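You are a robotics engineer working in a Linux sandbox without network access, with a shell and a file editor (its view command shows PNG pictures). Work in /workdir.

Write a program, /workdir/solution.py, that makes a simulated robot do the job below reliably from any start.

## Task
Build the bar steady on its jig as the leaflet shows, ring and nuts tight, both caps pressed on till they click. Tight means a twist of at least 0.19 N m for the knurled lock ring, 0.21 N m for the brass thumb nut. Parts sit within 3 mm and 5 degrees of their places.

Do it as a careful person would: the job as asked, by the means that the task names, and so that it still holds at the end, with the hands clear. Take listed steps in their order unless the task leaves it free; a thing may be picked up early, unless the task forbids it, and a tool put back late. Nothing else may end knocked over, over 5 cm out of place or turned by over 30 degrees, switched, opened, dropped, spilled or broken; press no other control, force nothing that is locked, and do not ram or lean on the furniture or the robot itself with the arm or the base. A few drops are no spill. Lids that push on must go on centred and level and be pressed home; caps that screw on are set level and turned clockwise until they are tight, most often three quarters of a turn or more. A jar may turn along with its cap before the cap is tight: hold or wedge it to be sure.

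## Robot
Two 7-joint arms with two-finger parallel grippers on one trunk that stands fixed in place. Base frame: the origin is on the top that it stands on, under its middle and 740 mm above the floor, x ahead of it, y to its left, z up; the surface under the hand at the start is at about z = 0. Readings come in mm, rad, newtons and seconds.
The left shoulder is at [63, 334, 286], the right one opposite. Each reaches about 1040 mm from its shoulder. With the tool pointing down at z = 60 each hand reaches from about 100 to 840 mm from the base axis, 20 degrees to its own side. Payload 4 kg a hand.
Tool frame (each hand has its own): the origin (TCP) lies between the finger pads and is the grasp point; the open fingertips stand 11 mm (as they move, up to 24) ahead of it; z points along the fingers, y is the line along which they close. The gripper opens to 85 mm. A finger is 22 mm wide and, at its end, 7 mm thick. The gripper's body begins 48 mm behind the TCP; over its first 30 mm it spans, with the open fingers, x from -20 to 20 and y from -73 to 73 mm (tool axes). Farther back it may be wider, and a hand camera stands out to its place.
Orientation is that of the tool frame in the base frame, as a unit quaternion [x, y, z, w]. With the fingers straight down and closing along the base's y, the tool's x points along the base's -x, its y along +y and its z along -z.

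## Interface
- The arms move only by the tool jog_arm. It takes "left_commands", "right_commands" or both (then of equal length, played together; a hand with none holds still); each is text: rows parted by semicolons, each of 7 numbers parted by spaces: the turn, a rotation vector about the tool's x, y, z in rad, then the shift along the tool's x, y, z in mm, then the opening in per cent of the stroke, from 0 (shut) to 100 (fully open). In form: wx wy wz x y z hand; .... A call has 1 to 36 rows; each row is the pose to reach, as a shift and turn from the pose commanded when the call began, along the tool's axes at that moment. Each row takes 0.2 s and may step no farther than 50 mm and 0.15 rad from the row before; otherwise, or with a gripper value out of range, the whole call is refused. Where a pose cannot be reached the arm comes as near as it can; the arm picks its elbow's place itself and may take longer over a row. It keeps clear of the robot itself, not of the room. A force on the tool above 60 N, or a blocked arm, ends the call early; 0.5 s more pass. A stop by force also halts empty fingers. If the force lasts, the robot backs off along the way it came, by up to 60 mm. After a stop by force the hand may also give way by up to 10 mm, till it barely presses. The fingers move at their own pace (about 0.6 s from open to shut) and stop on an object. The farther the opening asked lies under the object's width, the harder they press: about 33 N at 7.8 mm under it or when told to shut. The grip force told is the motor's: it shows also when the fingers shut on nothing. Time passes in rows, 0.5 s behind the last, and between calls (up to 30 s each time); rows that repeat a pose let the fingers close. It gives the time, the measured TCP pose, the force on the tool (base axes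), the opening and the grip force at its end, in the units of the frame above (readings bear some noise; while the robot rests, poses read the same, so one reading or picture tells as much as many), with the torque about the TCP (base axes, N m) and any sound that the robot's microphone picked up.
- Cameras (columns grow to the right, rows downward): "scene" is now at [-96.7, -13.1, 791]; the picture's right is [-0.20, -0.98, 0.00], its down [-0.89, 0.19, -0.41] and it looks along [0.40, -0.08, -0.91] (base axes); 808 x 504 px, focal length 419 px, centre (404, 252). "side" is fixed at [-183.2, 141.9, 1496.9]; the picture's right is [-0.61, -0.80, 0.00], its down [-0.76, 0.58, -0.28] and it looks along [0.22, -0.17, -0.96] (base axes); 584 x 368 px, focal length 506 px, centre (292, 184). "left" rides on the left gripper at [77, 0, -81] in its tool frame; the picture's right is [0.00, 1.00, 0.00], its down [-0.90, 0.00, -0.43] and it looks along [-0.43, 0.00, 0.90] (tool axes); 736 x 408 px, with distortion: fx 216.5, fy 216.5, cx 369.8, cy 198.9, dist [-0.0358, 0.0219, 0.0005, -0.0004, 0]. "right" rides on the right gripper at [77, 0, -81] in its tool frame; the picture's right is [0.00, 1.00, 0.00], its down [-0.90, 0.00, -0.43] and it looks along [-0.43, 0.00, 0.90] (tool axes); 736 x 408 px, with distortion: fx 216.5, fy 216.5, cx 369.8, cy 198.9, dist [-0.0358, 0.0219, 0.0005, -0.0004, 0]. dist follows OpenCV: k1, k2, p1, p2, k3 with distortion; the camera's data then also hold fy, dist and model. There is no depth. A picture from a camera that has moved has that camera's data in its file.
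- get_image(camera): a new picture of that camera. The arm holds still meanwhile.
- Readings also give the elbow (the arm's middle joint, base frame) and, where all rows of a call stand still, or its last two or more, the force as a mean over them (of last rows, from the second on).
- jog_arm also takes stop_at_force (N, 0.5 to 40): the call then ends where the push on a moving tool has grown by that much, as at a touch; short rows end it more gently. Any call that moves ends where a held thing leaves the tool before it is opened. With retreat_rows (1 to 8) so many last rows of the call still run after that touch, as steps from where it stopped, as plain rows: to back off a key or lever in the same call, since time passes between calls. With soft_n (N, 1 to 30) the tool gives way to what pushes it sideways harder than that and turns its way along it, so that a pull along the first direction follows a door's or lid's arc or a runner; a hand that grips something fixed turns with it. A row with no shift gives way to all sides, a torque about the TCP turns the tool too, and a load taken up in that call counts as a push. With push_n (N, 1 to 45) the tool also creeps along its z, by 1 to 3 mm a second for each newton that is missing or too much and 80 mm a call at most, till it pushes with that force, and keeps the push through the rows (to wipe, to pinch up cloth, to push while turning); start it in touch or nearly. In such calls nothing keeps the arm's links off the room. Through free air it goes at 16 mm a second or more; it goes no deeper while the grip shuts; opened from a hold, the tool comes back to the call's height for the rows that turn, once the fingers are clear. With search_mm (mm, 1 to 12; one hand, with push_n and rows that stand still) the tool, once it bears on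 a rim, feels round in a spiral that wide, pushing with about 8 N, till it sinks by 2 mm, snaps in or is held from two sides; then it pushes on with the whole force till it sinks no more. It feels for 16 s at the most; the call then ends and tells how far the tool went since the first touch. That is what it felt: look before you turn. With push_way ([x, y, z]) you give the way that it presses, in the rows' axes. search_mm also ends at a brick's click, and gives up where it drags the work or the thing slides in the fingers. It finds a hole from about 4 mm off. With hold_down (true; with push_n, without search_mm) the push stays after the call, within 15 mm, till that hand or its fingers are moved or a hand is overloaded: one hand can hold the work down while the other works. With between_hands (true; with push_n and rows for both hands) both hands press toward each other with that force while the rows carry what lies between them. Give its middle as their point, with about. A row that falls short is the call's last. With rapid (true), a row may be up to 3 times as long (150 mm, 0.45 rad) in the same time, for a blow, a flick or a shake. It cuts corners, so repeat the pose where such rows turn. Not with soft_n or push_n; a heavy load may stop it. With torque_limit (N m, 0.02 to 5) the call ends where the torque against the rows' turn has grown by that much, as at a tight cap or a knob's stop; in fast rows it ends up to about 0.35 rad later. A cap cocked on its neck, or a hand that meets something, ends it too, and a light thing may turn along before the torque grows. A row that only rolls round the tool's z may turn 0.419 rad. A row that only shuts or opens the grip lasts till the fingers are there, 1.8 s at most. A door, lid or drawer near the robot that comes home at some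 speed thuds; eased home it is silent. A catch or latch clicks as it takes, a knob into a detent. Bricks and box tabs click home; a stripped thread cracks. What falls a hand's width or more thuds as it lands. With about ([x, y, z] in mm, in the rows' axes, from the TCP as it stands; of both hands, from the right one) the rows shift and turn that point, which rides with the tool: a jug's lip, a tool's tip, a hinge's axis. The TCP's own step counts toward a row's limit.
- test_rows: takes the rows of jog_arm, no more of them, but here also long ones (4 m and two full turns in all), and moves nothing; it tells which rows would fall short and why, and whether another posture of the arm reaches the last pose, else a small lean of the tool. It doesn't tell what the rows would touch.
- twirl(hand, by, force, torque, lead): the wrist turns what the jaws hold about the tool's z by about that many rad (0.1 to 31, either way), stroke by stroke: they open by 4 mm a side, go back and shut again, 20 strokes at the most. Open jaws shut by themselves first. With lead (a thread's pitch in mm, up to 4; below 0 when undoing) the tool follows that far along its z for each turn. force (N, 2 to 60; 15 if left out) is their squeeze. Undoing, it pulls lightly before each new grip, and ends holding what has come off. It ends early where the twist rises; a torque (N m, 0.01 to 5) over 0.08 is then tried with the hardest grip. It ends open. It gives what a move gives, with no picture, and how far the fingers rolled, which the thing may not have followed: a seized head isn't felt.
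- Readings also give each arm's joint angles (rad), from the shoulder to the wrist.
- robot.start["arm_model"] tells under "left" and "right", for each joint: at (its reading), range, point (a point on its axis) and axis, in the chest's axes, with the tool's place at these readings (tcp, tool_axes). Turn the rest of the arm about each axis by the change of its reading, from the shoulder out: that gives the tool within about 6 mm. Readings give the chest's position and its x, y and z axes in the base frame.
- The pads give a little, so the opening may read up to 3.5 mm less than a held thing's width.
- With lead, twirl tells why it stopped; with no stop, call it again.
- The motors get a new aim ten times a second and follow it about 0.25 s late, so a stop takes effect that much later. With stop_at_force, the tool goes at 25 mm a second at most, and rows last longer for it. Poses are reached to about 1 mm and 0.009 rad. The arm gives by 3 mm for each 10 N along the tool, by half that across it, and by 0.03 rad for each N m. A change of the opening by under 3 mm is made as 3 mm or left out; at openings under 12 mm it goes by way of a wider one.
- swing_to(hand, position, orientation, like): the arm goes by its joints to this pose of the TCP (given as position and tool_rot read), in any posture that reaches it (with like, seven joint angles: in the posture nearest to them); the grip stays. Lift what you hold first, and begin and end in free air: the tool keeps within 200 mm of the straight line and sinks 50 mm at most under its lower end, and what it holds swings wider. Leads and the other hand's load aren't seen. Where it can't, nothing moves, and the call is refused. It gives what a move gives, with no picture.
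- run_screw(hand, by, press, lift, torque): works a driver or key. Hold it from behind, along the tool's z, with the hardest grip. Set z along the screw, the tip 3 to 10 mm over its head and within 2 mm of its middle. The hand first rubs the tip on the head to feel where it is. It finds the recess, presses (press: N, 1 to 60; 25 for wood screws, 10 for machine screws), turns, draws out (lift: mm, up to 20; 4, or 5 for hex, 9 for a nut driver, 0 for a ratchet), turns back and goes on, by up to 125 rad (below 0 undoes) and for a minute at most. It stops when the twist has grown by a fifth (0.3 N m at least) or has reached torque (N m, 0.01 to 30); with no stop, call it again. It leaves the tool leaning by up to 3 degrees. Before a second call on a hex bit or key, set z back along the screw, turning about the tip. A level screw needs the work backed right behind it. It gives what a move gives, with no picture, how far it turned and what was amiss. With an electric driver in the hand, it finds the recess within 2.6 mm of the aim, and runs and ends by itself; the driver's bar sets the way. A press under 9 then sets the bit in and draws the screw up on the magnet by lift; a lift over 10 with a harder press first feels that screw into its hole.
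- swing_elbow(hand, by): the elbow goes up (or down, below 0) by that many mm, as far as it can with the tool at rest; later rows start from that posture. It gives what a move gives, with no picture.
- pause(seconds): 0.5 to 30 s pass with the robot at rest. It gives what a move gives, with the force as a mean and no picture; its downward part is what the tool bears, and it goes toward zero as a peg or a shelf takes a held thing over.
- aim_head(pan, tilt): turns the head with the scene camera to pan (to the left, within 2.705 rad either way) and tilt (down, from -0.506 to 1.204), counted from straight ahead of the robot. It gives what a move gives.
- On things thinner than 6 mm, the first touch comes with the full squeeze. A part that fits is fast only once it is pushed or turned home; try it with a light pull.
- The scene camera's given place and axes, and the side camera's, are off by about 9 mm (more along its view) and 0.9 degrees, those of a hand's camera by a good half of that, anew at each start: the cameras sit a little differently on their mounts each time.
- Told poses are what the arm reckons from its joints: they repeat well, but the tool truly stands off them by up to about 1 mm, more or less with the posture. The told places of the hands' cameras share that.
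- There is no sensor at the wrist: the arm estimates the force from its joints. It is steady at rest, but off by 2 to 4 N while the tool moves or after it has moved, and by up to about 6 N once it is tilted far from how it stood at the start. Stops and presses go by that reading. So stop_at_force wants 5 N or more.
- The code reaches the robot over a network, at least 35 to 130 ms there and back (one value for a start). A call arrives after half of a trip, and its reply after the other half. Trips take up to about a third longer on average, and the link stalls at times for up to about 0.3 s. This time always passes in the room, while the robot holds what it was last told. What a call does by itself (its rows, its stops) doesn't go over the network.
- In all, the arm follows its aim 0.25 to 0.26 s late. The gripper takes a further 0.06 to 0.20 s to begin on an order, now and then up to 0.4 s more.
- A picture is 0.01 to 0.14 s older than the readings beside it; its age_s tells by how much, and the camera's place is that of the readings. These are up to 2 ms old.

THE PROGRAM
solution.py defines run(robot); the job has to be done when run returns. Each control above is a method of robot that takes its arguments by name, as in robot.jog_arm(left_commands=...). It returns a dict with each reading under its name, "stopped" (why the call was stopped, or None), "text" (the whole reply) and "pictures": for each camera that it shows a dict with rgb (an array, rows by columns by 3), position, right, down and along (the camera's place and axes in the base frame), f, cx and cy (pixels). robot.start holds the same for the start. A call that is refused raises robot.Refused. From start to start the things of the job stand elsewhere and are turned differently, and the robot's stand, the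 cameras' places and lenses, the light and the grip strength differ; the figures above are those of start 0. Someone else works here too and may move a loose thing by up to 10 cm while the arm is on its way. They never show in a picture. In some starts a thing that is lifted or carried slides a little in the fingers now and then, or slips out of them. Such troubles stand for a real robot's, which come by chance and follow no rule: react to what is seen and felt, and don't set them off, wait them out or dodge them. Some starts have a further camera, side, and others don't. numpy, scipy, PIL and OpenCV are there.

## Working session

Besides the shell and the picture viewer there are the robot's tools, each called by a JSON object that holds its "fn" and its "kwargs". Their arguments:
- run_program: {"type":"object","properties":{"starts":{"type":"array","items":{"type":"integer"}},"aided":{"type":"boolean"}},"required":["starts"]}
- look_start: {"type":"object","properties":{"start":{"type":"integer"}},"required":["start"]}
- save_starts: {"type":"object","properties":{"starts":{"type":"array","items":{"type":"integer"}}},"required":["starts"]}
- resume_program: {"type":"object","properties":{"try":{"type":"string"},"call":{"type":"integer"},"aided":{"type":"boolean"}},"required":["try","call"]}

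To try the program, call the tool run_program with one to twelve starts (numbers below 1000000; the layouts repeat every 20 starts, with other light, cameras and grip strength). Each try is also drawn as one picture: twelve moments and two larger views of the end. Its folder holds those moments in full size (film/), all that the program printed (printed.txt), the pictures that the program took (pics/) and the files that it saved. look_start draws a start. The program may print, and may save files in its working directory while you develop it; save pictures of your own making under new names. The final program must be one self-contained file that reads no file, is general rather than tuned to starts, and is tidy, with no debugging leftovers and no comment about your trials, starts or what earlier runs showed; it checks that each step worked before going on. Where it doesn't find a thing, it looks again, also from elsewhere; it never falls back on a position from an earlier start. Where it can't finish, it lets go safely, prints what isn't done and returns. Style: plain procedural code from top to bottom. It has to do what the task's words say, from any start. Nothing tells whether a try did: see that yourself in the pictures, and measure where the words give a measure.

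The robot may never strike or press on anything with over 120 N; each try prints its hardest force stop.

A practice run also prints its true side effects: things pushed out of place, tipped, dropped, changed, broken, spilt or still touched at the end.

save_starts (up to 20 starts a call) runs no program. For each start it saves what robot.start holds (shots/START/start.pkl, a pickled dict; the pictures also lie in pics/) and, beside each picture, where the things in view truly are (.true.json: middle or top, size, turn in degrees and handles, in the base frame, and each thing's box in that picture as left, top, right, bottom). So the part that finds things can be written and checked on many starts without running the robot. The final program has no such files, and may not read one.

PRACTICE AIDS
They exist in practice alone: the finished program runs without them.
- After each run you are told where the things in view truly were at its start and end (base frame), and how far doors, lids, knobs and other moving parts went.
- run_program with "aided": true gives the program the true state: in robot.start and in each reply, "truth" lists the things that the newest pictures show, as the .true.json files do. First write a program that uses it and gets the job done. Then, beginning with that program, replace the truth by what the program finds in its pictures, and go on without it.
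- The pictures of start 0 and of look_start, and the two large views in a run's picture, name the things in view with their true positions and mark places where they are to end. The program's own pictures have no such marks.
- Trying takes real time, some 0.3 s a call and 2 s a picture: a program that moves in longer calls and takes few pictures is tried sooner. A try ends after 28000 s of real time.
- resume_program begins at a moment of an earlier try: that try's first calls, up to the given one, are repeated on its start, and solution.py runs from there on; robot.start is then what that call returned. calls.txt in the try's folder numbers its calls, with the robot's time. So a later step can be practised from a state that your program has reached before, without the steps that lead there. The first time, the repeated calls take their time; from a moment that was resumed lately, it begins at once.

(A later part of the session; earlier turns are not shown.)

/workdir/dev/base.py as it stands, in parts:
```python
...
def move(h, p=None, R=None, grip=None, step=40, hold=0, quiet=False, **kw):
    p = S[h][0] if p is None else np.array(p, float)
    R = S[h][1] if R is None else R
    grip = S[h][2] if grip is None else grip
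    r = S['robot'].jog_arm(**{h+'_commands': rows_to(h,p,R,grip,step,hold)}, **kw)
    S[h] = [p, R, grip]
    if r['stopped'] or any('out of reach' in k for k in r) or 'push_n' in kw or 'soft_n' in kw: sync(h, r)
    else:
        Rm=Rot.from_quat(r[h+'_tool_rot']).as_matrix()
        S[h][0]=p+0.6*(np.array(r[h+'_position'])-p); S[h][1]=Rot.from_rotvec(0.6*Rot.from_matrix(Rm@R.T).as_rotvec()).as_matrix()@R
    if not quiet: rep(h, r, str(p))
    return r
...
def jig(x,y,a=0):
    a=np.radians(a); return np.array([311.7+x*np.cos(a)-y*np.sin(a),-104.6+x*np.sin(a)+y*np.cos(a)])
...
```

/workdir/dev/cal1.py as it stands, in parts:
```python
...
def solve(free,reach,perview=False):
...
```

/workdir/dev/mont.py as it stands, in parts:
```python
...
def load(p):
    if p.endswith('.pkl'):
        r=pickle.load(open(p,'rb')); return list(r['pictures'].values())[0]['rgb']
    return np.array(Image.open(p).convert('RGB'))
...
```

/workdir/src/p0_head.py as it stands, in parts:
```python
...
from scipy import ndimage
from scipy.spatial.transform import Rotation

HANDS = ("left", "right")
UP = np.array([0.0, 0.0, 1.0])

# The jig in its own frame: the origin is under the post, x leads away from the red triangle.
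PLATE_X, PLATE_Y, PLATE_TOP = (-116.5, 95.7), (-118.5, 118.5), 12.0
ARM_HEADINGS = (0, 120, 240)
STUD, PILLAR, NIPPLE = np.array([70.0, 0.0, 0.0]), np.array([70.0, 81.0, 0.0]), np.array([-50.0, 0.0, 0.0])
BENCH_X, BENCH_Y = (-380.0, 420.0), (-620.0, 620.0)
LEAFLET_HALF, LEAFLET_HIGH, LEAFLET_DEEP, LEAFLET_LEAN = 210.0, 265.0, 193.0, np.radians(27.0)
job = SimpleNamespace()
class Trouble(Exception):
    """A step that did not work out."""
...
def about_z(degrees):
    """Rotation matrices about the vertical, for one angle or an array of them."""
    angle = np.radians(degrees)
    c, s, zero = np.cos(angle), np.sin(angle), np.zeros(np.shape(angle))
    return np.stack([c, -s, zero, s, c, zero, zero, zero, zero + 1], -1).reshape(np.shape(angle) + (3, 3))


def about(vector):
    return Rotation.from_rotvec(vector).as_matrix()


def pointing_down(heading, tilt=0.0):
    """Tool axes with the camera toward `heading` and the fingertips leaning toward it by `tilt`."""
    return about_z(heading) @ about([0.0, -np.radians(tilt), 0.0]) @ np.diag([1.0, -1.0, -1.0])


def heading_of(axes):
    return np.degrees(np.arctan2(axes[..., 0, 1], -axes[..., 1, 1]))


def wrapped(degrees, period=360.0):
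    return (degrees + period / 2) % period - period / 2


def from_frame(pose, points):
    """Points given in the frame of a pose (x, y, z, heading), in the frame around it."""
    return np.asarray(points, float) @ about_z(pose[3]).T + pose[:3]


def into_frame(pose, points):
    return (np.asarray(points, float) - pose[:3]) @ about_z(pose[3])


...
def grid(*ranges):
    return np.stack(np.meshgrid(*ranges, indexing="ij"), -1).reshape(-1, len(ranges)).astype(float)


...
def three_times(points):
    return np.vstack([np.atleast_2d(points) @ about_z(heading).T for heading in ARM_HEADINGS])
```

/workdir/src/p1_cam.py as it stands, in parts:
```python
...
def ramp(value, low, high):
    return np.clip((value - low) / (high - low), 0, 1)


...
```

```bash
cd /workdir && cat dev/mont.py && ls shots/0 shots/0/pics && python3 -c "
import json
d=json.load(open('shots/0/pics/000_scene.true.json'))
print(d.keys())
for t in d['things']: print(t)
" && ls runs/016_start0 runs/016_start0/* | head -50
```

```text
import sys,pickle,numpy as np
from PIL import Image, ImageDraw
def load(p):
    if p.endswith('.pkl'):
        r=pickle.load(open(p,'rb')); return list(r['pictures'].values())[0]['rgb']
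    return np.array(Image.open(p).convert('RGB'))
def mont(items,out,cols=3,scale=1,gamma=1):
    ims=[]
    for it in items:
        p,box=(it if isinstance(it,tuple) else (it,None))
        a=load(p) if isinstance(p,str) else p
        if gamma!=1: a=(255*(a/255.)**gamma).astype(np.uint8)
        im=Image.fromarray(a)
        if box: im=im.crop(box)
        im=im.resize((int(im.width*scale),int(im.height*scale)),Image.BICUBIC)
        if isinstance(p,str): ImageDraw.Draw(im).text((3,3),p.split('/')[-1],fill=(255,255,0))
        ims.append(im)
    w=max(i.width for i in ims);h=max(i.height for i in ims)
    W=Image.new('RGB',(w*cols,h*((len(ims)+cols-1)//cols)))
    for k,im in enumerate(ims): W.paste(im,((k%cols)*w,(k//cols)*h))
    W.save(out)
shots/0:
pics
start.pkl

shots/0/pics:
000_left.json
000_left.png
000_left.true.json
000_right.json
000_right.png
000_right.true.json
000_scene.json
000_scene.png
000_scene.true.json
000_side.json
000_side.png
000_side.true.json
dict_keys(['time_s', 'things'])
{'name': 'bronze sleeve', 'centre': [120.0, 193.0, 35.0], 'size': [32.0, 32.0, 70.0], 'yaw': 140.0, 'tilt': 0, 'foot_top_z': [0.0, 70.0], 'box': [251, 322, 278, 346]}
{'name': 'blue steady housing', 'centre': [389.0, 260.0, 25.0], 'size': [149.0, 142.0, 50.0], 'yaw': 105.0, 'tilt': 0, 'foot_top_z': [0.0, 50.0], 'box': [186, 184, 256, 247]}
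{'name': 'ball bearing', 'centre': [118.0, 29.0, 6.0], 'size': [47.0, 47.0, 12.0], 'yaw': -149.0, 'tilt': 0, 'foot_top_z': [0.0, 12.0], 'box': [342, 308, 367, 334]}
{'name': 'ball bearing', 'centre': [29.0, 85.0, 6.0], 'size': [47.0, 47.0, 12.0], 'yaw': -5.0, 'tilt': 0, 'foot_top_z': [0.0, 12.0], 'box': [318, 360, 345, 388]}
{'name': 'black spacer ring', 'centre': [308.0, 93.0, 6.0], 'size': [47.0, 47.0, 12.0], 'yaw': 25.0, 'tilt': 0, 'foot_top_z': [0.0, 12.0], 'box': [299, 228, 323, 250]}
{'name': 'short link', 'centre': [238.0, -361.0, 19.0], 'size': [107.0, 25.0, 8.0], 'yaw': 14.0, 'tilt': 0, 'foot_top_z': [15.0, 23.0], 'box': [515, 207, 549, 252]}
{'name': 'short link', 'centre': [251.0, -416.0, 19.0], 'size': [107.0, 25.0, 8.0], 'yaw': 14.0, 'tilt': 0, 'foot_top_z': [15.0, 23.0], 'box': [538, 197, 573, 241]}
{'name': 'short link', 'centre': [265.0, -471.0, 19.0], 'size': [107.0, 25.0, 8.0], 'yaw': 14.0, 'tilt': 0, 'foot_top_z': [15.0, 23.0], 'box': [560, 188, 593, 227]}
{'name': 'knurled lock ring', 'centre': [125.0, -147.0, 9.0], 'size': [56.0, 56.0, 18.0], 'yaw': 95.0, 'tilt': 0, 'foot_top_z': [0.0, 18.0], 'box': [429, 285, 459, 315]}
{'name': 'brass thumb nut', 'centre': [308.0, -290.0, 8.0], 'size': [28.0, 28.0, 16.0], 'yaw': -162.0, 'tilt': 0, 'foot_top_z': [0.0, 16.0], 'box': [482, 201, 496, 215]}
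{'name': 'brass thumb nut', 'centre': [162.0, -251.0, 8.0], 'size': [28.0, 28.0, 16.0], 'yaw': -123.0, 'tilt': 0, 'foot_top_z': [0.0, 16.0], 'box': [483, 266, 498, 281]}
{'name': 'brass thumb nut', 'centre': [466.0, -473.0, 8.0], 'size': [28.0, 28.0, 16.0], 'yaw': 2.0, 'tilt': 0, 'foot_top_z': [0.0, 16.0], 'box': [539, 131, 553, 143]}
{'name': 'yellow dust cap', 'centre': [524.0, -431.0, 10.0], 'size': [27.0, 26.0, 20.0], 'yaw': 34.0, 'tilt': 0, 'foot_top_z': [0.0, 20.0], 'box': [515, 113, 528, 126]}
{'name': 'red grease cap', 'centre': [454.0, -34.0, 8.0], 'size': [14.0, 14.0, 15.0], 'yaw': -36.0, 'tilt': 0, 'foot_top_z': [0.0, 15.0], 'box': [357, 167, 364, 176]}
{'name': 'leaflet', 'centre': [589.0, -91.0, 133.0], 'size': [420.0, 193.0, 265.0], 'yaw': -88.0, 'tilt': 0, 'foot_top_z': [0.0, 265.0], 'box': [249, 0, 472, 171]}
{'name': 'rusty tack plate', 'centre': [450.0, -980.0, 225.0], 'size': [160.0, 110.0, 10.0], 'yaw': 0.0, 'tilt': 0, 'foot_top_z': [220.0, 230.0]}
runs/016_start0/calls.txt
runs/016_start0/film.png
runs/016_start0/nip0.pkl
runs/016_start0/nip1.pkl
runs/016_start0/nip2.pkl
runs/016_start0/nip3.pkl
runs/016_start0/nip4.pkl
runs/016_start0/printed.txt
runs/016_start0/red_done.pkl
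runs/016_start0/red_done2.pkl
runs/016_start0/red_hover.pkl
runs/016_start0/red_on.pkl
runs/016_start0/red_on2.pkl
runs/016_start0/red_on3.pkl
runs/016_start0/solution.py
runs/016_start0/x.pkl

runs/016_start0:
calls.txt
film
film.png
nip0.pkl
nip1.pkl
nip2.pkl
nip3.pkl
nip4.pkl
pics
printed.txt
red_done.pkl
red_done2.pkl
red_hover.pkl
red_on.pkl
red_on2.pkl
red_on3.pkl
solution.py
x.pkl

runs/016_start0/film:
00_1038s.png
01_1038s.png
02_1038s.png
03_1093s.png
04_1093s.png
05_1093s.png
06_1093s.png
07_1093s.png
08_1093s.png
09_1093s.png
10_1093s.png
11_1093s.png
```

View /workdir/shots/0/pics/000_scene.png

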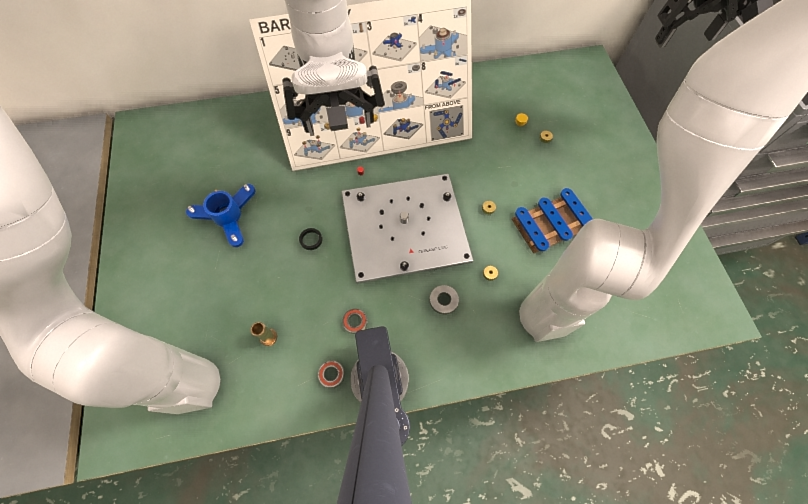

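View /workdir/shots/0/pics/000_left.png

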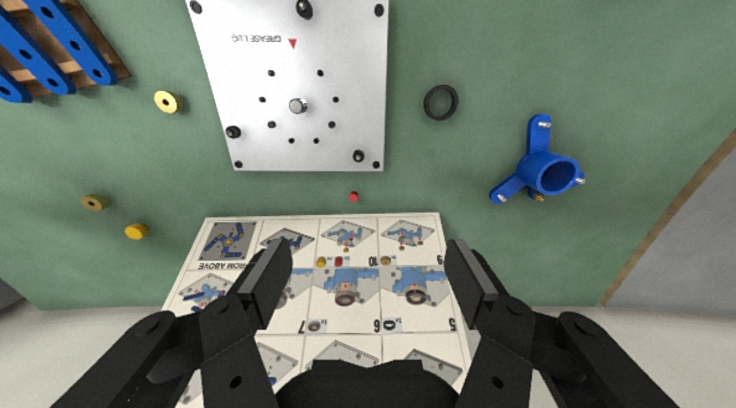

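```bash
cd /workdir && python3 -c "
import pickle,json,numpy as np
np.set_printoptions(precision=2,suppress=True,linewidth=200)
st=pickle.load(open('shots/0/start.pkl','rb'))
print([k for k in st])
print(st['arm_model'])
for s in range(20):
    T={}
    import glob
    for f in glob.glob(f'shots/{s}/pics/*.true.json'):
        for t in json.load(open(f))['things']:
            if t['foot_top_z'][1]<80 and t['foot_top_z'][0]>-5: T[(t['name'],tuple(t['centre']))]=t
    out=[]
    for (n,c),t in T.items():
        d=[np.hypot(c[0]-63,c[1]-y) for y in (334,-334)]
        ok=[260<x<720 for x in d]
        if not any(ok) or np.hypot(c[0]+20,c[1])<130: out.append('%s(%d,%d)[%d %d]'%(n.split()[-2][:3]+n.split()[-1][:4],c[0],c[1],*d))
    print(s,len(T),' '.join(out))
"
```

```text
['stopped', 'text', 'time', 'left_position', 'left_tool_rot', 'left_ft_force', 'left_moment', 'left_width', 'left_finger_force', 'left_joint angles', 'left_elbow', 'right_position', 'right_tool_rot', 'right_ft_force', 'right_moment', 'right_width', 'right_finger_force', 'right_joint angles', 'right_elbow', 'chest position', 'chest axes', 'head pan, tilt', 'pictures', 'arm_model']
{'left': {'at': [0.59236, 0.43459, -0.33475, 1.49487, 0.14643, 1.23971, 2.19405], 'range': [[-3.05433, 3.05433], [-2.19911, 2.19911], [-3.05433, 3.05433], [0.03491, 2.53073], [-3.05433, 3.05433], [-2.04204, 2.04204], [-3.05433, 3.05433]], 'point': [[60.0, 330.0, -128.3], [63.0, 334.5, 0.0], [140.1, 290.3, 190.9], [208.6, 236.9, 382.6], [318.8, 73.2, 315.1], [377.1, -8.1, 280.4], [376.6, -7.9, 112.9]], 'axis': [[0.0, 0.0, -1.0], [0.5583, 0.8296, 0.0], [0.3493, -0.2351, 0.907], [0.7746, 0.6172, -0.1383], [0.5523, -0.7665, -0.3278], [0.8113, 0.5847, -0.0005], [-0.0021, 0.002, -1.0]], 'slides': [False, False, False, False, False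, False, False], 'tcp': [376.4, -7.6, -29.1], 'tool_axes': [[-1.0, -0.0012, 0.0021], [-0.0012, 1.0, 0.002], [-0.0021, 0.002, -1.0]]}, 'right': {'at': [-0.5044, 0.39479, 0.25534, 1.42244, -0.10001, 1.3364, -2.37766], 'range': [[-3.05433, 3.05433], [-2.19911, 2.19911], [-3.05433, 3.05433], [0.03491, 2.53073], [-3.05433, 3.05433], [-2.04204, 2.04204], [-3.05433, 3.05433]], 'point': [[60.0, -330.0, -128.3], [57.4, -334.7, 0.0], [125.2, -379.4, 194.2], [200.3, -413.8, 387.8], [351.0, -549.4, 338.9], [425.5, -620.6, 314.4], [425.7, -620.5, 146.9]], 'axis': [[0.0, 0.0, 1.0], [0.4832, 0.8755, 0.0], [-0.3367, 0.1858, -0.9231], [0.6717, 0.7344, -0.0971], [-0.7024, 0.673, 0.2316], [0.6918, 0.7221, 0.0], [-0.0004, 0.0005, 1.0]], 'slides': [False, False, False, False, False, False, False], 'tcp': [425.7, -620.6, 4.9], 'tool_axes': [[-1.0, 0.0, -0.0004], [0.0, 1.0, -0.0005], [0.0004, -0.0005, -1.0]]}}
0 14 balbear(29,85)[251 420] sholink(251,-416)[773 205] sholink(265,-471)[829 244]
1 14 balbear(80,-68)[402 266] sholink(321,-340)[721 258] locring(169,-408)[749 129]
2 15 balbear(272,368)[211 732] thunut(95,-509)[843 177] duscap(212,-398)[747 162]
3 15 thunut(128,-541)[877 216]
4 15 sholink(317,-379)[756 257] locring(196,-380)[726 140] thunut(87,-424)[758 93]
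5 15 locring(171,-494)[835 193] thunut(164,-394)[734 117]
6 15 sholink(322,-344)[725 259] thunut(106,-403)[738 81] linrest(322,-344)[725 259]
7 15 locring(197,-553)[897 256]
8 15 thunut(131,-399)[736 94] thunut(273,-359)[724 211]
9 14 thunut(321,-365)[745 259] thunut(94,-479)[813 148] duscap(188,-469)[812 183]
10 15 balbear(284,427)[239 792]
11 15 sholink(258,-381)[741 200] sholink(249,-437)[793 212] sholink(240,-494)[846 238] locring(123,-419)[755 104] linrest(249,-437)[793 212]
12 14 sholink(322,-356)[737 259] sholink(295,-406)[775 242] thunut(115,-555)[890 227]
13 15 
14 14 thunut(300,-427)[797 254] thunut(172,-440)[781 152]
15 15 broslee(268,473)[247 832] sparing(33,427)[97 761] locring(-107,-45)[415 335] grecap(79,564)[230 898]
16 15 sholink(289,-393)[761 233] thunut(187,-427)[771 155]
17 15 thunut(269,-414)[775 220] thunut(188,-495)[838 203]
18 15 broslee(-4,585)[259 921] stehous(129,489)[168 825] locring(-16,91)[255 432]
19 15 sparing(41,112)[223 446] grecap(99,30)[306 365]
```

```bash
cd /workdir && python3 -c "
import json,glob
seen=set()
for s in range(20):
    for f in glob.glob(f'shots/{s}/pics/*.true.json'):
        for t in json.load(open(f))['things']:
            if t['name'] not in seen: seen.add(t['name']); print(s,t['name'],t['centre'],t['size'],t['yaw'],t['foot_top_z'])
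for f in glob.glob(f'shots/11/pics/*.true.json'):
    print([(t['name'],t['centre'],t['yaw']) for t in json.load(open(f))['things'] if 'link' in t['name']])
"
cat > src/p2_arm.py <<'EOF'
# ---------------------------------------------------------------- what takes up room
# Bodies are sets of balls, one row each: x, y, z, radius.

def chain(start, end, radius, count):
    places = np.moveaxis(np.linspace(np.asarray(start, float), np.asarray(end, float), count), 0, -2)
    return np.concatenate([places, np.full(places.shape[:-1] + (1,), float(radius))], -1)


def balls_at(pose, balls):
    return np.column_stack([from_frame(pose, balls[:, :3]), balls[:, 3]])


MAST = np.vstack([[0, 0, 0, 54], chain((0, 0, 40), (0, 0, 90), 30, 3), chain((60, 0, 97), (-82, 0, 97), 28, 9),
                  chain((0, 0, 100), (-150, 0, 700), 28, 24), chain((-130, -60, 790), (-130, 60, 790), 95, 3)])


def fingertip(width):
    """How far the fingertips stand ahead of the tool's origin at an opening."""
    return np.sqrt(57.15 ** 2 - (width / 2 - 5.5) ** 2) - 32.75


def hand_balls(width):
    tip, half = fingertip(width), width / 2
    finger = np.array([(5, half + 3, tip - 6, 7), (-5, half + 3, tip - 6, 7), (0, half + 5, tip - 26, 13),
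                       (0, 0.6 * half + 22, tip - 52, 17), (0, 0.46 * half + 34, -62, 20), (60, 25, -160, 28)])
    body = [(0, 0, -70, 28), (0, 0, -105, 45), (83, 0, -93, 24), (52, 0, -95, 22), (-50, 0, -98, 24),
            (0, 0, -160, 48), (0, 0, -215, 46), (0, 0, -262, 46)]
    return np.vstack([finger, finger * [1, -1, 1, 1], body])


def forward(hand, joints):
    """For rows of joint angles: a point on each joint's axis, these axes, and the tool's place and axes."""
    arm = job.arms[hand]
    turn, shift, points, axes = np.eye(3), np.zeros((len(joints), 3)), [], []
    for k in range(7):
        points.append(turn @ arm.points[k] + shift)
        axes.append(turn @ arm.axes[k] + 0 * shift)
        turn = about(axes[k] * (joints[:, k:k + 1] - arm.at[k])) @ turn
        shift = points[k] - turn @ arm.points[k]
    return np.stack(points, 1), np.stack(axes, 1), turn @ arm.tcp + shift, turn @ arm.tool_axes


def inverse(hand, places, tool_axes):
    """Elbow-up joint angles for rows of tool poses, and which of them are within reach."""
    arm = job.arms[hand]
    wrist = places - WRIST * tool_axes[:, :, 2] - [*arm.points[0, :2], arm.points[1, 2]]
    span = np.clip(np.linalg.norm(wrist, axis=1), 150, UPPER_ARM + FOREARM - 2)
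    bearing = np.degrees(np.arctan2(wrist[:, 1], wrist[:, 0]))
    joints = np.zeros((len(places), 7))
    joints[:, 0] = arm.axes[0, 2] * np.radians(bearing)
    joints[:, 1] = (np.arctan2(np.hypot(wrist[:, 0], wrist[:, 1]), wrist[:, 2])
                    - np.arccos((UPPER_ARM ** 2 + span ** 2 - FOREARM ** 2) / (2 * UPPER_ARM * span)))
    joints[:, 3] = np.arccos((span ** 2 - UPPER_ARM ** 2 - FOREARM ** 2) / (2 * UPPER_ARM * FOREARM))
    joints[:, 5] = np.maximum(np.pi - joints[:, 1] - joints[:, 3], 0.6)
    joints[:, 6] = arm.axes[0, 2] * np.radians(wrapped(heading_of(tool_axes) - bearing))
    for _ in range(12):
        points, axes, place, turn = forward(hand, joints)
        miss = np.hstack([(places - place) / 300, Rotation.from_matrix(tool_axes @ np.swapaxes(turn, 1, 2)).as_rotvec()])
        slopes = np.concatenate([np.cross(axes, place[:, None] - points) / 300, axes], 2)
        slopes[:, 2] = 0
        step = np.linalg.solve(slopes @ np.swapaxes(slopes, 1, 2) + 1e-3 * np.eye(7), slopes @ miss[:, :, None])[..., 0]
        joints = wrapped(joints + np.clip(step, -0.5, 0.5), 2 * np.pi)
    within = (joints > arm.range[:, 0] + JOINT_MARGINS[0]) & (joints < arm.range[:, 1] - JOINT_MARGINS[1])
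    return joints, within.all(1) & (np.abs(miss).max(1) < 0.005)


def arm_balls(hand, joints, tool_balls):
    """For rows of joint angles: the balls of the base and the upper arm, of the forearm, and of the hand."""
    points, _, place, axes = forward(hand, joints)
    shoulder, elbow, wrist = points[:, 1], points[:, 3], points[:, 5]
    column = job.arms[hand].points[0] * [1, 1, 0] + 0 * shoulder
    upper = [chain(column, column + 240 * UP, 50, 7), chain(shoulder, elbow, 58, 9)]
    on_tool = tool_balls[:, :3] @ np.swapaxes(axes, 1, 2) + place[:, None]
    return (np.concatenate(upper, 1), chain(elbow, wrist, 56, 7),
            np.concatenate([on_tool, np.tile(tool_balls[:, 3:], (len(joints), 1, 1))], 2))


def arm_now(hand):
    return np.concatenate(arm_balls(hand, joints_now(hand)[None], hand_balls(width_now(hand))), 1)[0]


def room_gap(balls):
    """How far balls are from the jig's plate, the leaflet, the wall and what stands beside the bench."""
    x, y, z = np.moveaxis(into_frame(job.jig, balls[..., :3]), -1, 0)
    over = [np.maximum(PLATE_X[0] - x, x - PLATE_X[1]), np.abs(y) - PLATE_Y[1], z - PLATE_TOP]
    plate = np.linalg.norm(np.maximum(over, 0), axis=0)
    beside = np.maximum(BENCH_Y[1] - np.abs(y), z - BESIDE_HIGH)
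    wall = BENCH_X[1] - x
    x, y, z = np.moveaxis(into_frame(job.leaflet, np.stack([x, y, z], -1)), -1, 0)
    over = [z * np.sin(LEAFLET_LEAN) - x * np.cos(LEAFLET_LEAN), x - LEAFLET_DEEP, np.abs(y) - LEAFLET_HALF, z - LEAFLET_HIGH]
    leaflet = np.linalg.norm(np.maximum(over, 0), axis=0) - 8
    return np.min([plate, beside, wall - 10, leaflet], 0) - balls[..., 3]


def gap_between(balls, others):
    """For each row of balls, the least gap to a set of other balls, or to the same row of them."""
    apart = (balls[..., :3] ** 2).sum(-1)[..., None] + (others[..., :3] ** 2).sum(-1)[..., None, :]
    apart -= 2 * balls[..., :3] @ np.swapaxes(others[..., :3], -1, -2)
    return (np.sqrt(np.maximum(apart, 0)) - balls[..., 3:] - others[..., None, :, 3]).min((-1, -2))


def clearance(hand, joints, tool_balls, things):
    """For rows of joint angles, how far the arm and the balls on its tool stay from all else."""
    upper, fore, tool = arm_balls(hand, joints, tool_balls)
    moving = np.concatenate([upper[:, 7:], fore, tool], 1)
    robot = np.vstack([MAST, arm_now(other(hand))])
    bulky = tool[:, tool_balls[:, 2] < -40]
    return np.min([gap_between(moving, robot), gap_between(tool, upper[:, :12]), gap_between(tool, things),
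                   room_gap(moving).min(1), (bulky[..., 2] - bulky[..., 3]).min(1)], 0)


# ---------------------------------------------------------------- moving

def other(hand):
    return HANDS[hand == "left"]


def joints_now(hand):
    return np.array(job.now[hand + "_joint angles"], float)


def place_now(hand):
    return np.array(job.now[hand + "_position"], float)


def axes_now(hand):
    return Rotation.from_quat(job.now[hand + "_tool_rot"]).as_matrix()


def width_now(hand):
    return float(np.clip(job.now[hand + "_width"], 0, STROKE))


def noted(reply):
    """Keeps a reply's readings and sounds."""
    job.now = reply
    job.sounds += str(reply.get("heard", ""))
    return reply


def rows_to(hand, place, axes, step, rest):
    """Rows that lead straight from the tool's present pose to another."""
    shift = axes_now(hand).T @ (place - place_now(hand))
    turn = Rotation.from_matrix(axes_now(hand).T @ axes).as_rotvec()
    count = int(np.clip(np.ceil(max(np.linalg.norm(shift) / step, np.linalg.norm(turn) / 0.14)), 1, 36 - rest))
    shares = np.minimum(np.arange(1, count + rest + 1) / count, 1)
    return [[*(share * turn), *(share * shift)] for share in shares]


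def as_commands(hand, rows):
    opening = 100 * job.opening[hand] / STROKE
    return {hand + "_commands": ";".join(" ".join(f"{value:.4f}" for value in (*row, opening)) for row in rows)}


def jog(hand, rows, **extras):
    return noted(job.robot.jog_arm(**as_commands(hand, rows), **extras))


def move(hand, place, axes, step=35, rest=0, **extras):
    return jog(hand, rows_to(hand, place, axes, step, rest), **extras)


def can_move(hand, place, axes):
    reply = job.robot.test_rows(**as_commands(hand, rows_to(hand, place, axes, 35, 0)))
    return "fall short" not in reply["text"]


def set_opening(hand, opening):
    job.opening[hand] = min(opening, STROKE)
    return jog(hand, [[0] * 6])


def swing_is_clear(hand, start, end, tool_balls, things, margin):
    joints = np.linspace(start, end, int(np.abs(end - start).max() / 0.035) + 2)
    places = forward(hand, joints)[2]
    if np.linalg.norm(places - np.linspace(places[0], places[-1], len(places)), axis=1).max() > 170:
        return False
    return (places[:, 2].min() > min(places[0, 2], places[-1, 2]) - 25
            and clearance(hand, joints, tool_balls, things).min() > margin)


def swing(hand, place, axes):
    """Takes the tool to a pose through free air, by way of other postures where something is in between."""
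    goal = inverse(hand, place[None], axes[None])[0][0]
    tool_balls, things = np.vstack([hand_balls(width_now(hand)), job.load[hand]]), things_balls()
    ends = np.array([joints_now(hand), goal])
    margin = min(25, clearance(hand, ends, tool_balls, things).min() - 3)
    if not swing_is_clear(hand, *ends, tool_balls, things, margin):
        ends = np.vstack([ends, by_ways(hand, ends, tool_balls, things)])
    cost = 0.7 + np.linalg.norm((ends[:, None] - ends) * [2, 2, 1, 2, 1, 1, 0.5], axis=2)
    at, clear = 0, set()
    while at != 1:
        before = csgraph.dijkstra(cost, indices=1, return_predecessors=True)[1]
        if before[at] < 0:
            raise Trouble(f"no free way for the {hand} arm")
        path = [at]
        while path[-1] != 1:
            path.append(before[path[-1]])
        for leg in set(zip(path, path[1:])) - clear:
            if swing_is_clear(hand, *ends[list(leg)], tool_balls, things, margin):
                clear.add(leg)
            else:
                cost[leg] = cost[leg[::-1]] = 0
                break
        else:
            _, _, places, turns = forward(hand, ends[path[1:2]])
            to_place, to_axes = (place, axes) if path[1] == 1 else (places[0], turns[0])
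            try:
                reply = noted(job.robot.swing_to(hand=hand, position=to_place.tolist(), like=ends[path[1]].tolist(),
                                                 orientation=Rotation.from_matrix(to_axes).as_quat().tolist()))
            except job.robot.Refused as refusal:
                print("REFUSED", refusal)  # DEBUG
                cost[at, path[1]] = cost[path[1], at] = 0
                job.refusals += 1
                if job.refusals % 6 == 0:
                    raise Trouble(f"the {hand} arm does not take the way")
                continue
            if reply["stopped"]:
                raise Trouble(f"the {hand} arm was stopped on its way: {reply['stopped']}")
            at = path[1]


def by_ways(hand, ends, tool_balls, things):
    """Free postures to pass through: above and behind both ends, and all round the arm's base."""
    _, _, places, axes = forward(hand, ends)
    offsets = [lift * UP - back * axes[:, :, 2] for lift in (0, 70, 140, 240) for back in (0, 60)][1:]
    places, axes = np.vstack([places + offset for offset in offsets]), np.tile(axes, (len(offsets), 1, 1))
    bearings, radii, heights = grid(np.arange(-160, 161, 20), [330, 480], [230, 400]).T
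    round_base = job.arms[hand].points[0] * [1, 1, 0] + radii[:, None] * about_z(bearings)[:, :, 0] + heights[:, None] * UP
    joints, ok = inverse(hand, np.vstack([places, round_base]), np.vstack([axes, pointing_down(bearings)]))
    joints[len(places):, 6] = job.chance.uniform(*np.sort(ends[:, 6]) + [-0.3, 0.3], len(bearings)).clip(-2.9, 2.9)
    return joints[ok][clearance(hand, joints[ok], tool_balls, things) > 15]


EOF
python3 - <<'EOF'
import re
p=open('/workdir/src/p0_head.py').read()
p=p.replace("from scipy.spatial.transform import Rotation\n","from scipy.sparse import csgraph\nfrom scipy.spatial.transform import Rotation\n")
p=p.replace("UP = np.array([0.0, 0.0, 1.0])\n","""UP = np.array([0.0, 0.0, 1.0])
STROKE, UPPER_ARM, FOREARM, WRIST = 85.3, 420.8, 314.4, 309.5
JOINT_MARGINS = np.array([[0.05, 0.05, 0.05, 0.3, 0.05, 0.05, 0.12], [0.05, 0.05, 0.05, 0.06, 0.05, 0.05, 0.12]])
""")
p=p.replace("BENCH_X, BENCH_Y = (-380.0, 420.0), (-620.0, 620.0)","BENCH_X, BENCH_Y, BESIDE_HIGH = (-380.0, 420.0), (-620.0, 620.0), 300.0")
p=p.replace("""    return about_z(heading) @ about([0.0, -np.radians(tilt), 0.0]) @ np.diag([1.0, -1.0, -1.0])""","""    return about_z(heading) @ about(np.multiply.outer(np.radians(tilt), [0, -1, 0])) @ np.diag([1.0, -1.0, -1.0])""")
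open('/workdir/src/p0_head.py','w').write(p)
EOF
```

```text
0 bronze sleeve [120.0, 193.0, 35.0] [32.0, 32.0, 70.0] 140.0 [0.0, 70.0]
0 blue steady housing [389.0, 260.0, 25.0] [149.0, 142.0, 50.0] 105.0 [0.0, 50.0]
0 ball bearing [118.0, 29.0, 6.0] [47.0, 47.0, 12.0] -149.0 [0.0, 12.0]
0 black spacer ring [308.0, 93.0, 6.0] [47.0, 47.0, 12.0] 25.0 [0.0, 12.0]
0 short link [238.0, -361.0, 19.0] [107.0, 25.0, 8.0] 14.0 [15.0, 23.0]
0 knurled lock ring [125.0, -147.0, 9.0] [56.0, 56.0, 18.0] 95.0 [0.0, 18.0]
0 brass thumb nut [308.0, -290.0, 8.0] [28.0, 28.0, 16.0] -162.0 [0.0, 16.0]
0 yellow dust cap [524.0, -431.0, 10.0] [27.0, 26.0, 20.0] 34.0 [0.0, 20.0]
0 red grease cap [454.0, -34.0, 8.0] [14.0, 14.0, 15.0] -36.0 [0.0, 15.0]
0 leaflet [589.0, -91.0, 133.0] [420.0, 193.0, 265.0] -88.0 [0.0, 265.0]
0 rusty tack plate [450.0, -980.0, 225.0] [160.0, 110.0, 10.0] 0.0 [220.0, 230.0]
1 wooden link rest [326.0, -397.0, 8.0] [90.0, 150.0, 15.0] 4.0 [0.0, 15.0]
[('short link', [258.0, -381.0, 19.0], -9.0), ('short link', [249.0, -437.0, 19.0], -9.0), ('short link', [240.0, -494.0, 19.0], -9.0), ('wooden link rest', [249.0, -437.0, 8.0], -9.0)]
[('short link', [258.0, -381.0, 19.0], -9.0), ('short link', [249.0, -437.0, 19.0], -9.0), ('short link', [240.0, -494.0, 19.0], -9.0), ('wooden link rest', [249.0, -437.0, 8.0], -9.0)]
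[('short link', [258.0, -381.0, 19.0], -9.0), ('short link', [249.0, -437.0, 19.0], -9.0), ('short link', [240.0, -494.0, 19.0], -9.0), ('wooden link rest', [249.0, -437.0, 8.0], -9.0)]
[('short link', [258.0, -381.0, 19.0], -9.0), ('short link', [249.0, -437.0, 19.0], -9.0), ('short link', [240.0, -494.0, 19.0], -9.0), ('wooden link rest', [249.0, -437.0, 8.0], -9.0)]
```

```bash
cd /workdir && ls runs/016_start0/pics | head -12; cat runs/016_start0/pics/*left.json | head -c 900; echo; df -h /workdir | tail -1; free -g; tail -5 runs/016_start0/calls.txt
```

```text
1001_left.json
1001_left.png
1004_left.json
1004_left.png
957_left.json
957_left.png
961_left.json
961_left.png
963_left.json
963_left.png
965_left.json
965_left.png
{"position": [186.9, -104.5, 150.6], "right": [0.004, 1.0, -0.0022], "down": [0.9015, -0.0027, 0.4328], "along": [0.4328, -0.0036, -0.9015], "f": 216.5, "cx": 369.8, "cy": 198.9, "fy": 216.5, "dist": [-0.0358, 0.0219, 0.0005, -0.0004, 0], "model": "radial", "age_s": 0.026}{"position": [187.2, -104.5, 197.4], "right": [0.0027, 1.0, -0.0043], "down": [0.9023, -0.0006, 0.4311], "along": [0.4311, -0.0051, -0.9023], "f": 216.5, "cx": 369.8, "cy": 198.9, "fy": 216.5, "dist": [-0.0358, 0.0219, 0.0005, -0.0004, 0], "model": "radial", "age_s": 0.026}{"position": [307.4, -120.2, 282.2], "right": [-0.1919, 0.9814, -0.0032], "down": [0.8862, 0.1747, 0.4291], "along": [0.4217, 0.0795, -0.9033], "f": 216.5, "cx": 369.8, "cy": 198.9, "fy": 216.5, "dist": [-0.0358, 0.0219, 0.0005, -0.0004, 0], "model": "radial", "age_s": 0.016}{"position": [263.6, -139.7, 176.2], "right": [-1.0, -0.0, -0.0025], "down": 
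/dev/vda        252G  1.9G   80G   3% /
               total        used        free      shared  buff/cache   available
Mem:               3           0           3           0           0           3
Swap:              0           0           0
934 1090.0 s get_image
935 1091.6 s jog_arm
936 1091.6 s get_image
937 1092.6 s jog_arm
938 1092.7 s get_image
```

```bash
cd /workdir && cat > src/p3_parts.py <<'EOF'
# ---------------------------------------------------------------- the parts
# A part's frame has its origin under its middle. The housing's x leads away from the grease lug.

def kind_of_part(width, high, hold, balls=None, period=0):
    """`hold` is the fingertips' height on the part, `period` the turn after which it looks the same (0: any)."""
    balls = np.array([[0, 0, high / 2, max(width, high) / 2 + 2]]) if balls is None else balls
    return SimpleNamespace(width=width, high=high, hold=hold, balls=balls, period=period)


HOUSING_BALLS = np.vstack([[0, 0, 25, 36], [-48, 0, 12, 16]] + [chain((0, 0, 8), arm + 8 * UP, 17, 5) for arm in three_times(STUD)])
REST_BALLS = np.column_stack([grid(np.linspace(-37, 37, 5), np.linspace(-67, 67, 9), [2]), np.full(45, 12)])
KINDS = {
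    "sleeve": kind_of_part(25, 70, 45, chain((0, 0, 8), (0, 0, 58), 17, 5)),
    "housing": kind_of_part(58.5, 50, 28, HOUSING_BALLS, 360),
    "bearing": kind_of_part(47, 12, 5),
    "spacer": kind_of_part(47, 12, 5),
    "lock ring": kind_of_part(56, 18, 4),
    "link": kind_of_part(25, 8, 0.5, chain((-42, 0, 4), (42, 0, 4), 13.5, 8), 180),
    "nut": kind_of_part(28, 16, 3),
    "red cap": kind_of_part(14, 15, 5),
    "yellow cap": kind_of_part(27, 20, 10),
}


def things_balls(but=None):
    """The balls of all that is known to stand on the bench and on the jig."""
    return np.vstack([job.rest] + [balls_at(thing.pose, KINDS[thing.kind].balls)
                                   for thing in job.loose + job.built if thing is not but])


def holds_on(hand, kind, pose, things, headings=None, tilts=(0,)):
    """The ways in which a hand can come to a part standing at a pose and hold it, the easiest first."""
    part = KINDS[kind]
    if headings is None:
        headings = pose[3] + np.arange(0, 360, 180 if kind == "link" else 15)
    headings, tilts = grid(headings, tilts).T
    axes = pointing_down(headings, tilts)
    corner = 1.5 + 11 * np.abs(np.sin(np.radians(tilts))) - pose[2]
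    places = pose[:3] + np.maximum(part.hold, corner)[:, None] * UP - fingertip(part.width) * axes[:, :, 2]
    joints, ok = inverse(hand, np.vstack([places, places - BACK * axes[:, :, 2]]), np.vstack([axes, axes]))
    near, far = np.split(joints, 2)
    ok = np.all(np.split(ok, 2), 0) & (np.abs(near - far).max(1) < 1.0)
    holds = []
    for k in np.flatnonzero(ok):
        gap = clearance(hand, np.linspace(near[k], far[k], 6), hand_balls(part.width + PLAY), things).min()
        cost = (abs(tilts[k]) / 10 + (tilts[k] < 0) + 4 * ramp(gap, 20, 0) + 4 * ramp(abs(near[k, 5]), 0.45, 0.1)
                + 0.2 * abs(near[k, 6] - joints_now(hand)[6]) + 2 * ramp(abs(near[k, 6]), 2.4, 3))
        if gap > 1:
            holds.append(SimpleNamespace(hand=hand, place=places[k], axes=axes[k], heading=headings[k], tilt=tilts[k], cost=cost, gap=gap))
    return sorted(holds, key=lambda hold: hold.cost)


EOF
cat > src/p5_look.py <<'EOF'
# ---------------------------------------------------------------- looking

def free_poses(hand, places, axes, margin=25):
    """Indices of the tool poses that the hand can take with room to spare."""
    joints, ok = inverse(hand, places, axes)
    return np.flatnonzero(ok & (clearance(hand, joints, hand_balls(STROKE), things_balls()) > margin))


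def round_base(hand, bearings, radius, height):
    return job.arms[hand].points[0] * [1, 1, 0] + radius * about_z(bearings)[:, :, 0] + height * UP


def park(hand):
    """Folds an arm away on its own side, as far from the jig and the other arm as the room allows."""
    if job.parked[hand]:
        return
    bearings = np.arange(-165, 166, 15)
    places, axes = round_base(hand, bearings, 290, 400), pointing_down(bearings)
    free = free_poses(hand, places, axes, 30)
    away = np.linalg.norm(places - job.jig[:3], axis=1) + np.linalg.norm(places - job.arms[other(hand)].points[0], axis=1)
    if not len(free):
        raise Trouble(f"no room to put the {hand} arm away")
    best = free[away[free].argmax()]
    swing(hand, places[best], axes[best])
    job.parked[hand] = True


def go(hand, place, axes):
    """Brings a hand to a pose, with the other arm out of its way."""
    park(other(hand))
    job.parked[hand] = False
    swing(hand, place, axes)


def begin(robot):
    start = robot.start
    chest, chest_axes = np.array(start["chest position"], float), np.array(start["chest axes"], float)
    vars(job).update(robot=robot, now=start, sounds="", refusals=0, chance=np.random.default_rng(0), arms={},
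                     loose=[], built=[], rest=np.array([[0, 0, -1e3, 1]]), parked=dict.fromkeys(HANDS, False),
                     opening=dict.fromkeys(HANDS, STROKE), load=dict.fromkeys(HANDS, np.zeros((0, 4))),
                     fix=dict.fromkeys(HANDS + ("scene",), np.zeros(7)))
    for hand in HANDS:
        model = {name: np.array(value, float) for name, value in start["arm_model"][hand].items()}
        job.arms[hand] = SimpleNamespace(at=model["at"], range=model["range"], points=model["point"] @ chest_axes + chest,
                                         axes=model["axis"] @ chest_axes, tcp=model["tcp"] @ chest_axes + chest,
                                         tool_axes=(model["tool_axes"] @ chest_axes).T)


EOF
sed -i 's/^STROKE, UPPER_ARM/BACK, PLAY = 90.0, 22.0\nSTROKE, UPPER_ARM/' src/p0_head.py
cat > dev/t_plan.py <<'EOF'
import pickle,json,time,sys,glob
exec(''.join(open(f).read() for f in sorted(glob.glob('src/p*.py'))))
np.set_printoptions(precision=2,suppress=True,linewidth=200)
NAMES={'bronze sleeve':'sleeve','blue steady housing':'housing','ball bearing':'bearing','black spacer ring':'spacer','short link':'link','knurled lock ring':'lock ring','brass thumb nut':'nut','yellow dust cap':'yellow cap','red grease cap':'red cap'}
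def true_thing(t):
    k=NAMES[t['name']]; p=np.array([*t['centre'][:2],t['foot_top_z'][0],t['yaw']],float)
    if k=='housing':
        p[3]+=90; p[:3]=from_frame(p,[-12,0,0])
    return SimpleNamespace(kind=k,pose=p)
class Fake:
    class Refused(Exception): pass
    def __init__(s,st): s.start=st; s.n=0
    def swing_to(s,hand,position,orientation,like):
        s.n+=1; r=dict(job.now); r[hand+'_position']=position; r[hand+'_tool_rot']=orientation; r[hand+'_joint angles']=like; return r
J=pickle.load(open('tmp/jigs.pkl','rb'))
if __name__=='__main__':
  for s in range(20):
    st=pickle.load(open(f'shots/{s}/start.pkl','rb')); rb=Fake(st); begin(rb); job.jig,job.leaflet=J[s]
    T={}
    for f in glob.glob(f'shots/{s}/pics/*.true.json'):
        for t in json.load(open(f))['things']:
            if t['name'] in NAMES: T[(t['name'],tuple(t['centre']))]=t
    job.loose=[true_thing(t) for t in T.values()]
    t0=time.time()
    for h in HANDS:
        assert np.abs(forward(h,joints_now(h)[None])[3][0]-axes_now(h)).max()<0.02
        park(h)
    print(s,'park',rb.n,[place_now(h) for h in HANDS])
    out=[]
    for th in job.loose:
        best=[]
        for h in HANDS:
            park(other(h))
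            H=holds_on(h,th.kind,th.pose,things_balls(th),tilts=(0,15,30,45,-15,-30))
            if H: 
                n=rb.n
                try: go(h,H[0].place-BACK*H[0].axes[:,2],H[0].axes)
                except Trouble as e: print(e)
                best.append('%s%d/%d/%d'%(h[0],H[0].tilt,H[0].gap,rb.n-n))
        if not best or not any(b[1]=='0' for b in best): out.append('%s%s:%s'%(th.kind,th.pose[:2],best))
    print('   ',out,rb.n,'%.1f'%(time.time()-t0))
EOF
python3 dev/t_plan.py
```

```text
0 park 4 [array([-15.16, 610.22, 400.  ]), array([ -15.16, -610.02,  400.  ])]
    ["bearing[118.  29.]:['l-30/34/2', 'r-15/14/2']", "bearing[29. 85.]:['r-15/22/2']", "link[ 238. -361.]:['r-15/9/1']", "link[ 251. -416.]:['r-15/9/2']", "link[ 265. -471.]:['r-15/9/2']", "nut[ 162. -251.]:['l15/20/2', 'r-30/30/2']"] 98 4.6
1 park 4 [array([-15.16, 610.02, 400.  ]), array([ -15.16, -610.22,  400.  ])]
    ["bearing[ 80. -68.]:['l-15/17/2', 'r-30/28/2']", "link[ 321. -340.]:['l15/3/2', 'r-15/10/1']", "lock ring[ 169. -408.]:['l15/25/2', 'r-30/39/2']", "yellow cap[  72. -203.]:['l15/24/2', 'r-30/20/2']"] 94 4.0
2 park 3 [array([-14.96, 610.02, 400.  ]), array([ -14.96, -610.22,  400.  ])]
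    ["bearing[272. 368.]:['l-15/52/2', 'r15/65/2']", "lock ring[ 95. -72.]:['l-15/21/2', 'r-30/27/2']", "nut[  95. -509.]:['l30/13/2', 'r-15/58/2']", "yellow cap[ 212. -398.]:['l15/21/2', 'r-30/30/2']", "red cap[138.  10.]:['l-15/26/2', 'r-15/21/2']"] 100 4.3
3 park 3 [array([-15.16, 610.22, 400.  ]), array([ -15.16, -610.02,  400.  ])]
    ["spacer[187. 366.]:['l-30/33/2', 'r15/26/2']", "nut[ 128. -541.]:['l45/36/2', 'r-15/29/3']", "yellow cap[ 148. -243.]:['l15/18/2', 'r-30/21/2']"] 97 4.4
4 park 3 [array([-15.16, 610.12, 400.  ]), array([ -15.16, -610.12,  400.  ])]
no free way for the left arm
    ["bearing[117.  35.]:['l-15/13/2', 'r-15/15/2']", "bearing[ 27. 223.]:['l-30/29/0', 'r-15/18/2']", "spacer[108. 219.]:['l-30/10/2', 'r15/15/2']", "link[ 317. -379.]:['r-15/10/1']", "lock ring[ 196. -380.]:['l15/27/2', 'r-30/26/1']", "nut[  41. -222.]:['l-15/26/2', 'r-30/18/2']", "nut[  87. -424.]:['r-30/42/1']"] 82 4.5
5 park 3 [array([-145.26,  535.06,  400.  ]), array([ -85.2 , -581.15,  400.  ])]
no free way for the left arm
no free way for the left arm
no free way for the left arm
    ["lock ring[ 171. -494.]:['l30/22/0', 'r-15/32/1']", "nut[ 150. -316.]:['l-30/20/0']", "nut[ 164. -394.]:['l15/17/3', 'r-30/26/1']"] 83 5.9
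6 park 3 [array([-15.06, 610.02, 400.  ]), array([ -15.06, -610.22,  400.  ])]
    ["bearing[118. -45.]:['l-15/19/2', 'r-15/21/2']", "spacer[311. 340.]:['l-15/62/2', 'r15/65/2']", "link[ 322. -344.]:['r-15/9/1']", "nut[ 106. -403.]:['l45/2/3']"] 99 4.3
7 park 3 [array([-15.16, 610.02, 400.  ]), array([ -15.16, -610.22,  400.  ])]
    ["sleeve[  98. -243.]:['l-15/13/2', 'r-30/39/2']", "spacer[168. 369.]:['l-30/40/2', 'r-15/27/3']", "lock ring[ 197. -553.]:['l45/33/2', 'r-15/23/2']", "nut[ 178. -350.]:['l15/16/2', 'r-30/26/1']"] 104 4.5
8 park 3 [array([-15.06, 610.12, 400.  ]), array([ -85.  , -581.15,  400.  ])]
    ["sleeve[ 108. -237.]:['l-15/22/2', 'r-30/43/2']", "lock ring[ 183. -586.]:['l45/29/2', 'r-15/63/1']", "nut[  37. -238.]:['l-15/8/2']", "nut[ 131. -399.]:['l30/17/2', 'r-30/42/1']", "nut[ 273. -359.]:['l15/21/2', 'r-15/18/1']"] 87 3.8Traceback (most recent call last):
  File "/workdir/dev/t_plan.py", line 27, in <module>
    park(h)
    ~~~~^^^
  File "<string>", line 605, in park
Trouble: no room to put the left arm away
```

```bash
cd /workdir && python3 - <<'EOF'
p=open('src/p2_arm.py').read()
p=p.replace("upper[:, 7:], fore","upper[:, 11:], fore")
open('src/p2_arm.py','w').write(p)
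p=open('src/p3_parts.py').read()
p=p.replace("4 * ramp(abs(near[k, 5]), 0.45, 0.1)","2 * ramp(abs(near[k, 5]), 0.25, 0.05)")
open('src/p3_parts.py','w').write(p)
EOF
sed -i 's/tilts=(0,15,30,45,-15,-30)/tilts=(0,15,30,45,-15,-30,-42)/' dev/t_plan.py; python3 dev/t_plan.py
```

```text
0 park 4 [array([-15.16, 610.22, 400.  ]), array([ -15.16, -610.02,  400.  ])]
    ["bearing[118.  29.]:['l-30/34/2', 'r15/11/2']", "bearing[29. 85.]:['l-42/4/2', 'r-15/22/2']", "link[ 238. -361.]:['r-15/9/1']", "link[ 251. -416.]:['r-15/9/2']", "link[ 265. -471.]:['r-15/9/2']", "nut[ 162. -251.]:['l15/20/2', 'r-30/30/2']"] 102 5.1
1 park 4 [array([-15.16, 610.02, 400.  ]), array([ -15.16, -610.22,  400.  ])]
    ["bearing[ 80. -68.]:['l-15/17/2', 'r-30/28/2']", "lock ring[ 169. -408.]:['l15/25/2', 'r-30/39/2']", "yellow cap[  72. -203.]:['l15/24/2', 'r-30/20/2']"] 94 4.4
2 park 3 [array([-14.96, 610.02, 400.  ]), array([ -14.96, -610.22,  400.  ])]
    ["bearing[272. 368.]:['l-15/52/2', 'r15/65/2']", "lock ring[ 95. -72.]:['l-15/21/2', 'r-15/22/2']", "nut[  95. -509.]:['l30/13/2', 'r-15/58/2']", "yellow cap[ 212. -398.]:['l15/21/2', 'r-30/30/2']"] 100 4.4
3 park 3 [array([-15.16, 610.22, 400.  ]), array([ -15.16, -610.02,  400.  ])]
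    ["spacer[187. 366.]:['l-30/33/2', 'r15/26/2']", "nut[ 128. -541.]:['l45/36/2', 'r-15/29/3']", "yellow cap[ 148. -243.]:['l15/20/2', 'r-30/21/2']"] 97 4.9
4 park 3 [array([-15.16, 610.12, 400.  ]), array([ -15.16, -610.12,  400.  ])]
no free way for the left arm
    ["bearing[117.  35.]:['l-15/13/2', 'r-15/15/2']", "bearing[ 27. 223.]:['l-30/29/0', 'r-15/18/2']", "spacer[108. 219.]:['l-30/10/2', 'r15/15/2']", "lock ring[ 196. -380.]:['l15/27/2', 'r-30/26/1']", "nut[  41. -222.]:['l-15/26/2', 'r-30/18/2']", "nut[  87. -424.]:['r-30/42/1']"] 82 4.4
5 park 3 [array([-15.26, 610.12, 400.  ]), array([ -85.2 , -581.15,  400.  ])]
    ["lock ring[ 171. -494.]:['l30/22/2', 'r-15/32/1']", "nut[ 150. -316.]:['l-30/20/3', 'r-42/8/1']", "nut[ 164. -394.]:['l15/17/2', 'r-30/26/1']"] 83 4.1
6 park 3 [array([-15.06, 610.02, 400.  ]), array([ -15.06, -610.22,  400.  ])]
    ["bearing[118. -45.]:['l-15/19/2', 'r-15/21/2']", "spacer[311. 340.]:['l-15/62/2', 'r15/65/2']", "nut[ 106. -403.]:['l45/2/3', 'r-42/16/2']"] 103 4.3
7 park 3 [array([-15.16, 610.02, 400.  ]), array([ -15.16, -610.22,  400.  ])]
    ["sleeve[  98. -243.]:['l-15/13/2', 'r-30/39/2']", "spacer[168. 369.]:['l-30/40/2', 'r-15/27/3']", "nut[ 178. -350.]:['l15/16/2', 'r-30/26/1']"] 104 4.1
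8 park 3 [array([-15.06, 610.12, 400.  ]), array([ -85.  , -581.15,  400.  ])]
no free way for the right arm
    ["sleeve[ 108. -237.]:['l-15/22/2', 'r-30/43/2']", "nut[  37. -238.]:['l-15/8/2', 'r-42/16/0']", "nut[ 131. -399.]:['l30/17/2', 'r-30/42/1']", "nut[ 273. -359.]:['l15/21/2', 'r-15/18/1']"] 88 5.1
9 park 3 [array([-14.96, 610.12, 400.  ]), array([ -84.9 , -581.15,  400.  ])]
    ["nut[  94. -479.]:['l45/27/2', 'r-30/35/1']", "yellow cap[ 188. -469.]:['l30/34/2', 'r-15/48/1']"] 81 3.9
10 park 3 [array([-15.26, 610.02, 400.  ]), array([ -15.26, -610.22,  400.  ])]
    ["bearing[284. 427.]:['l-15/23/3', 'r15/27/2']"] 105 4.6
11 park 3 [array([-15.16, 610.12, 400.  ]), array([ -85.1 , -581.15,  400.  ])]
    ["link[ 258. -381.]:['r-15/9/1']", "link[ 249. -437.]:['r-15/9/1']", "link[ 240. -494.]:['r-15/10/1']", "lock ring[ 123. -419.]:['l30/7/2', 'r-30/18/1']"] 85 4.2
12 park 4 [array([-15.16, 610.02, 400.  ]), array([ -15.16, -610.22,  400.  ])]
    ["link[ 295. -406.]:['l15/10/2', 'r-15/10/2']", "lock ring[  68. -235.]:['l-30/34/2', 'r-42/13/2']", "nut[ 115. -555.]:['l45/22/2', 'r-15/28/2']"] 114 4.9Traceback (most recent call last):
  File "/workdir/dev/t_plan.py", line 27, in <module>
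    park(h)
    ~~~~^^^
  File "<string>", line 607, in park
  File "<string>", line 492, in swing
Trouble: no free way for the right arm
```

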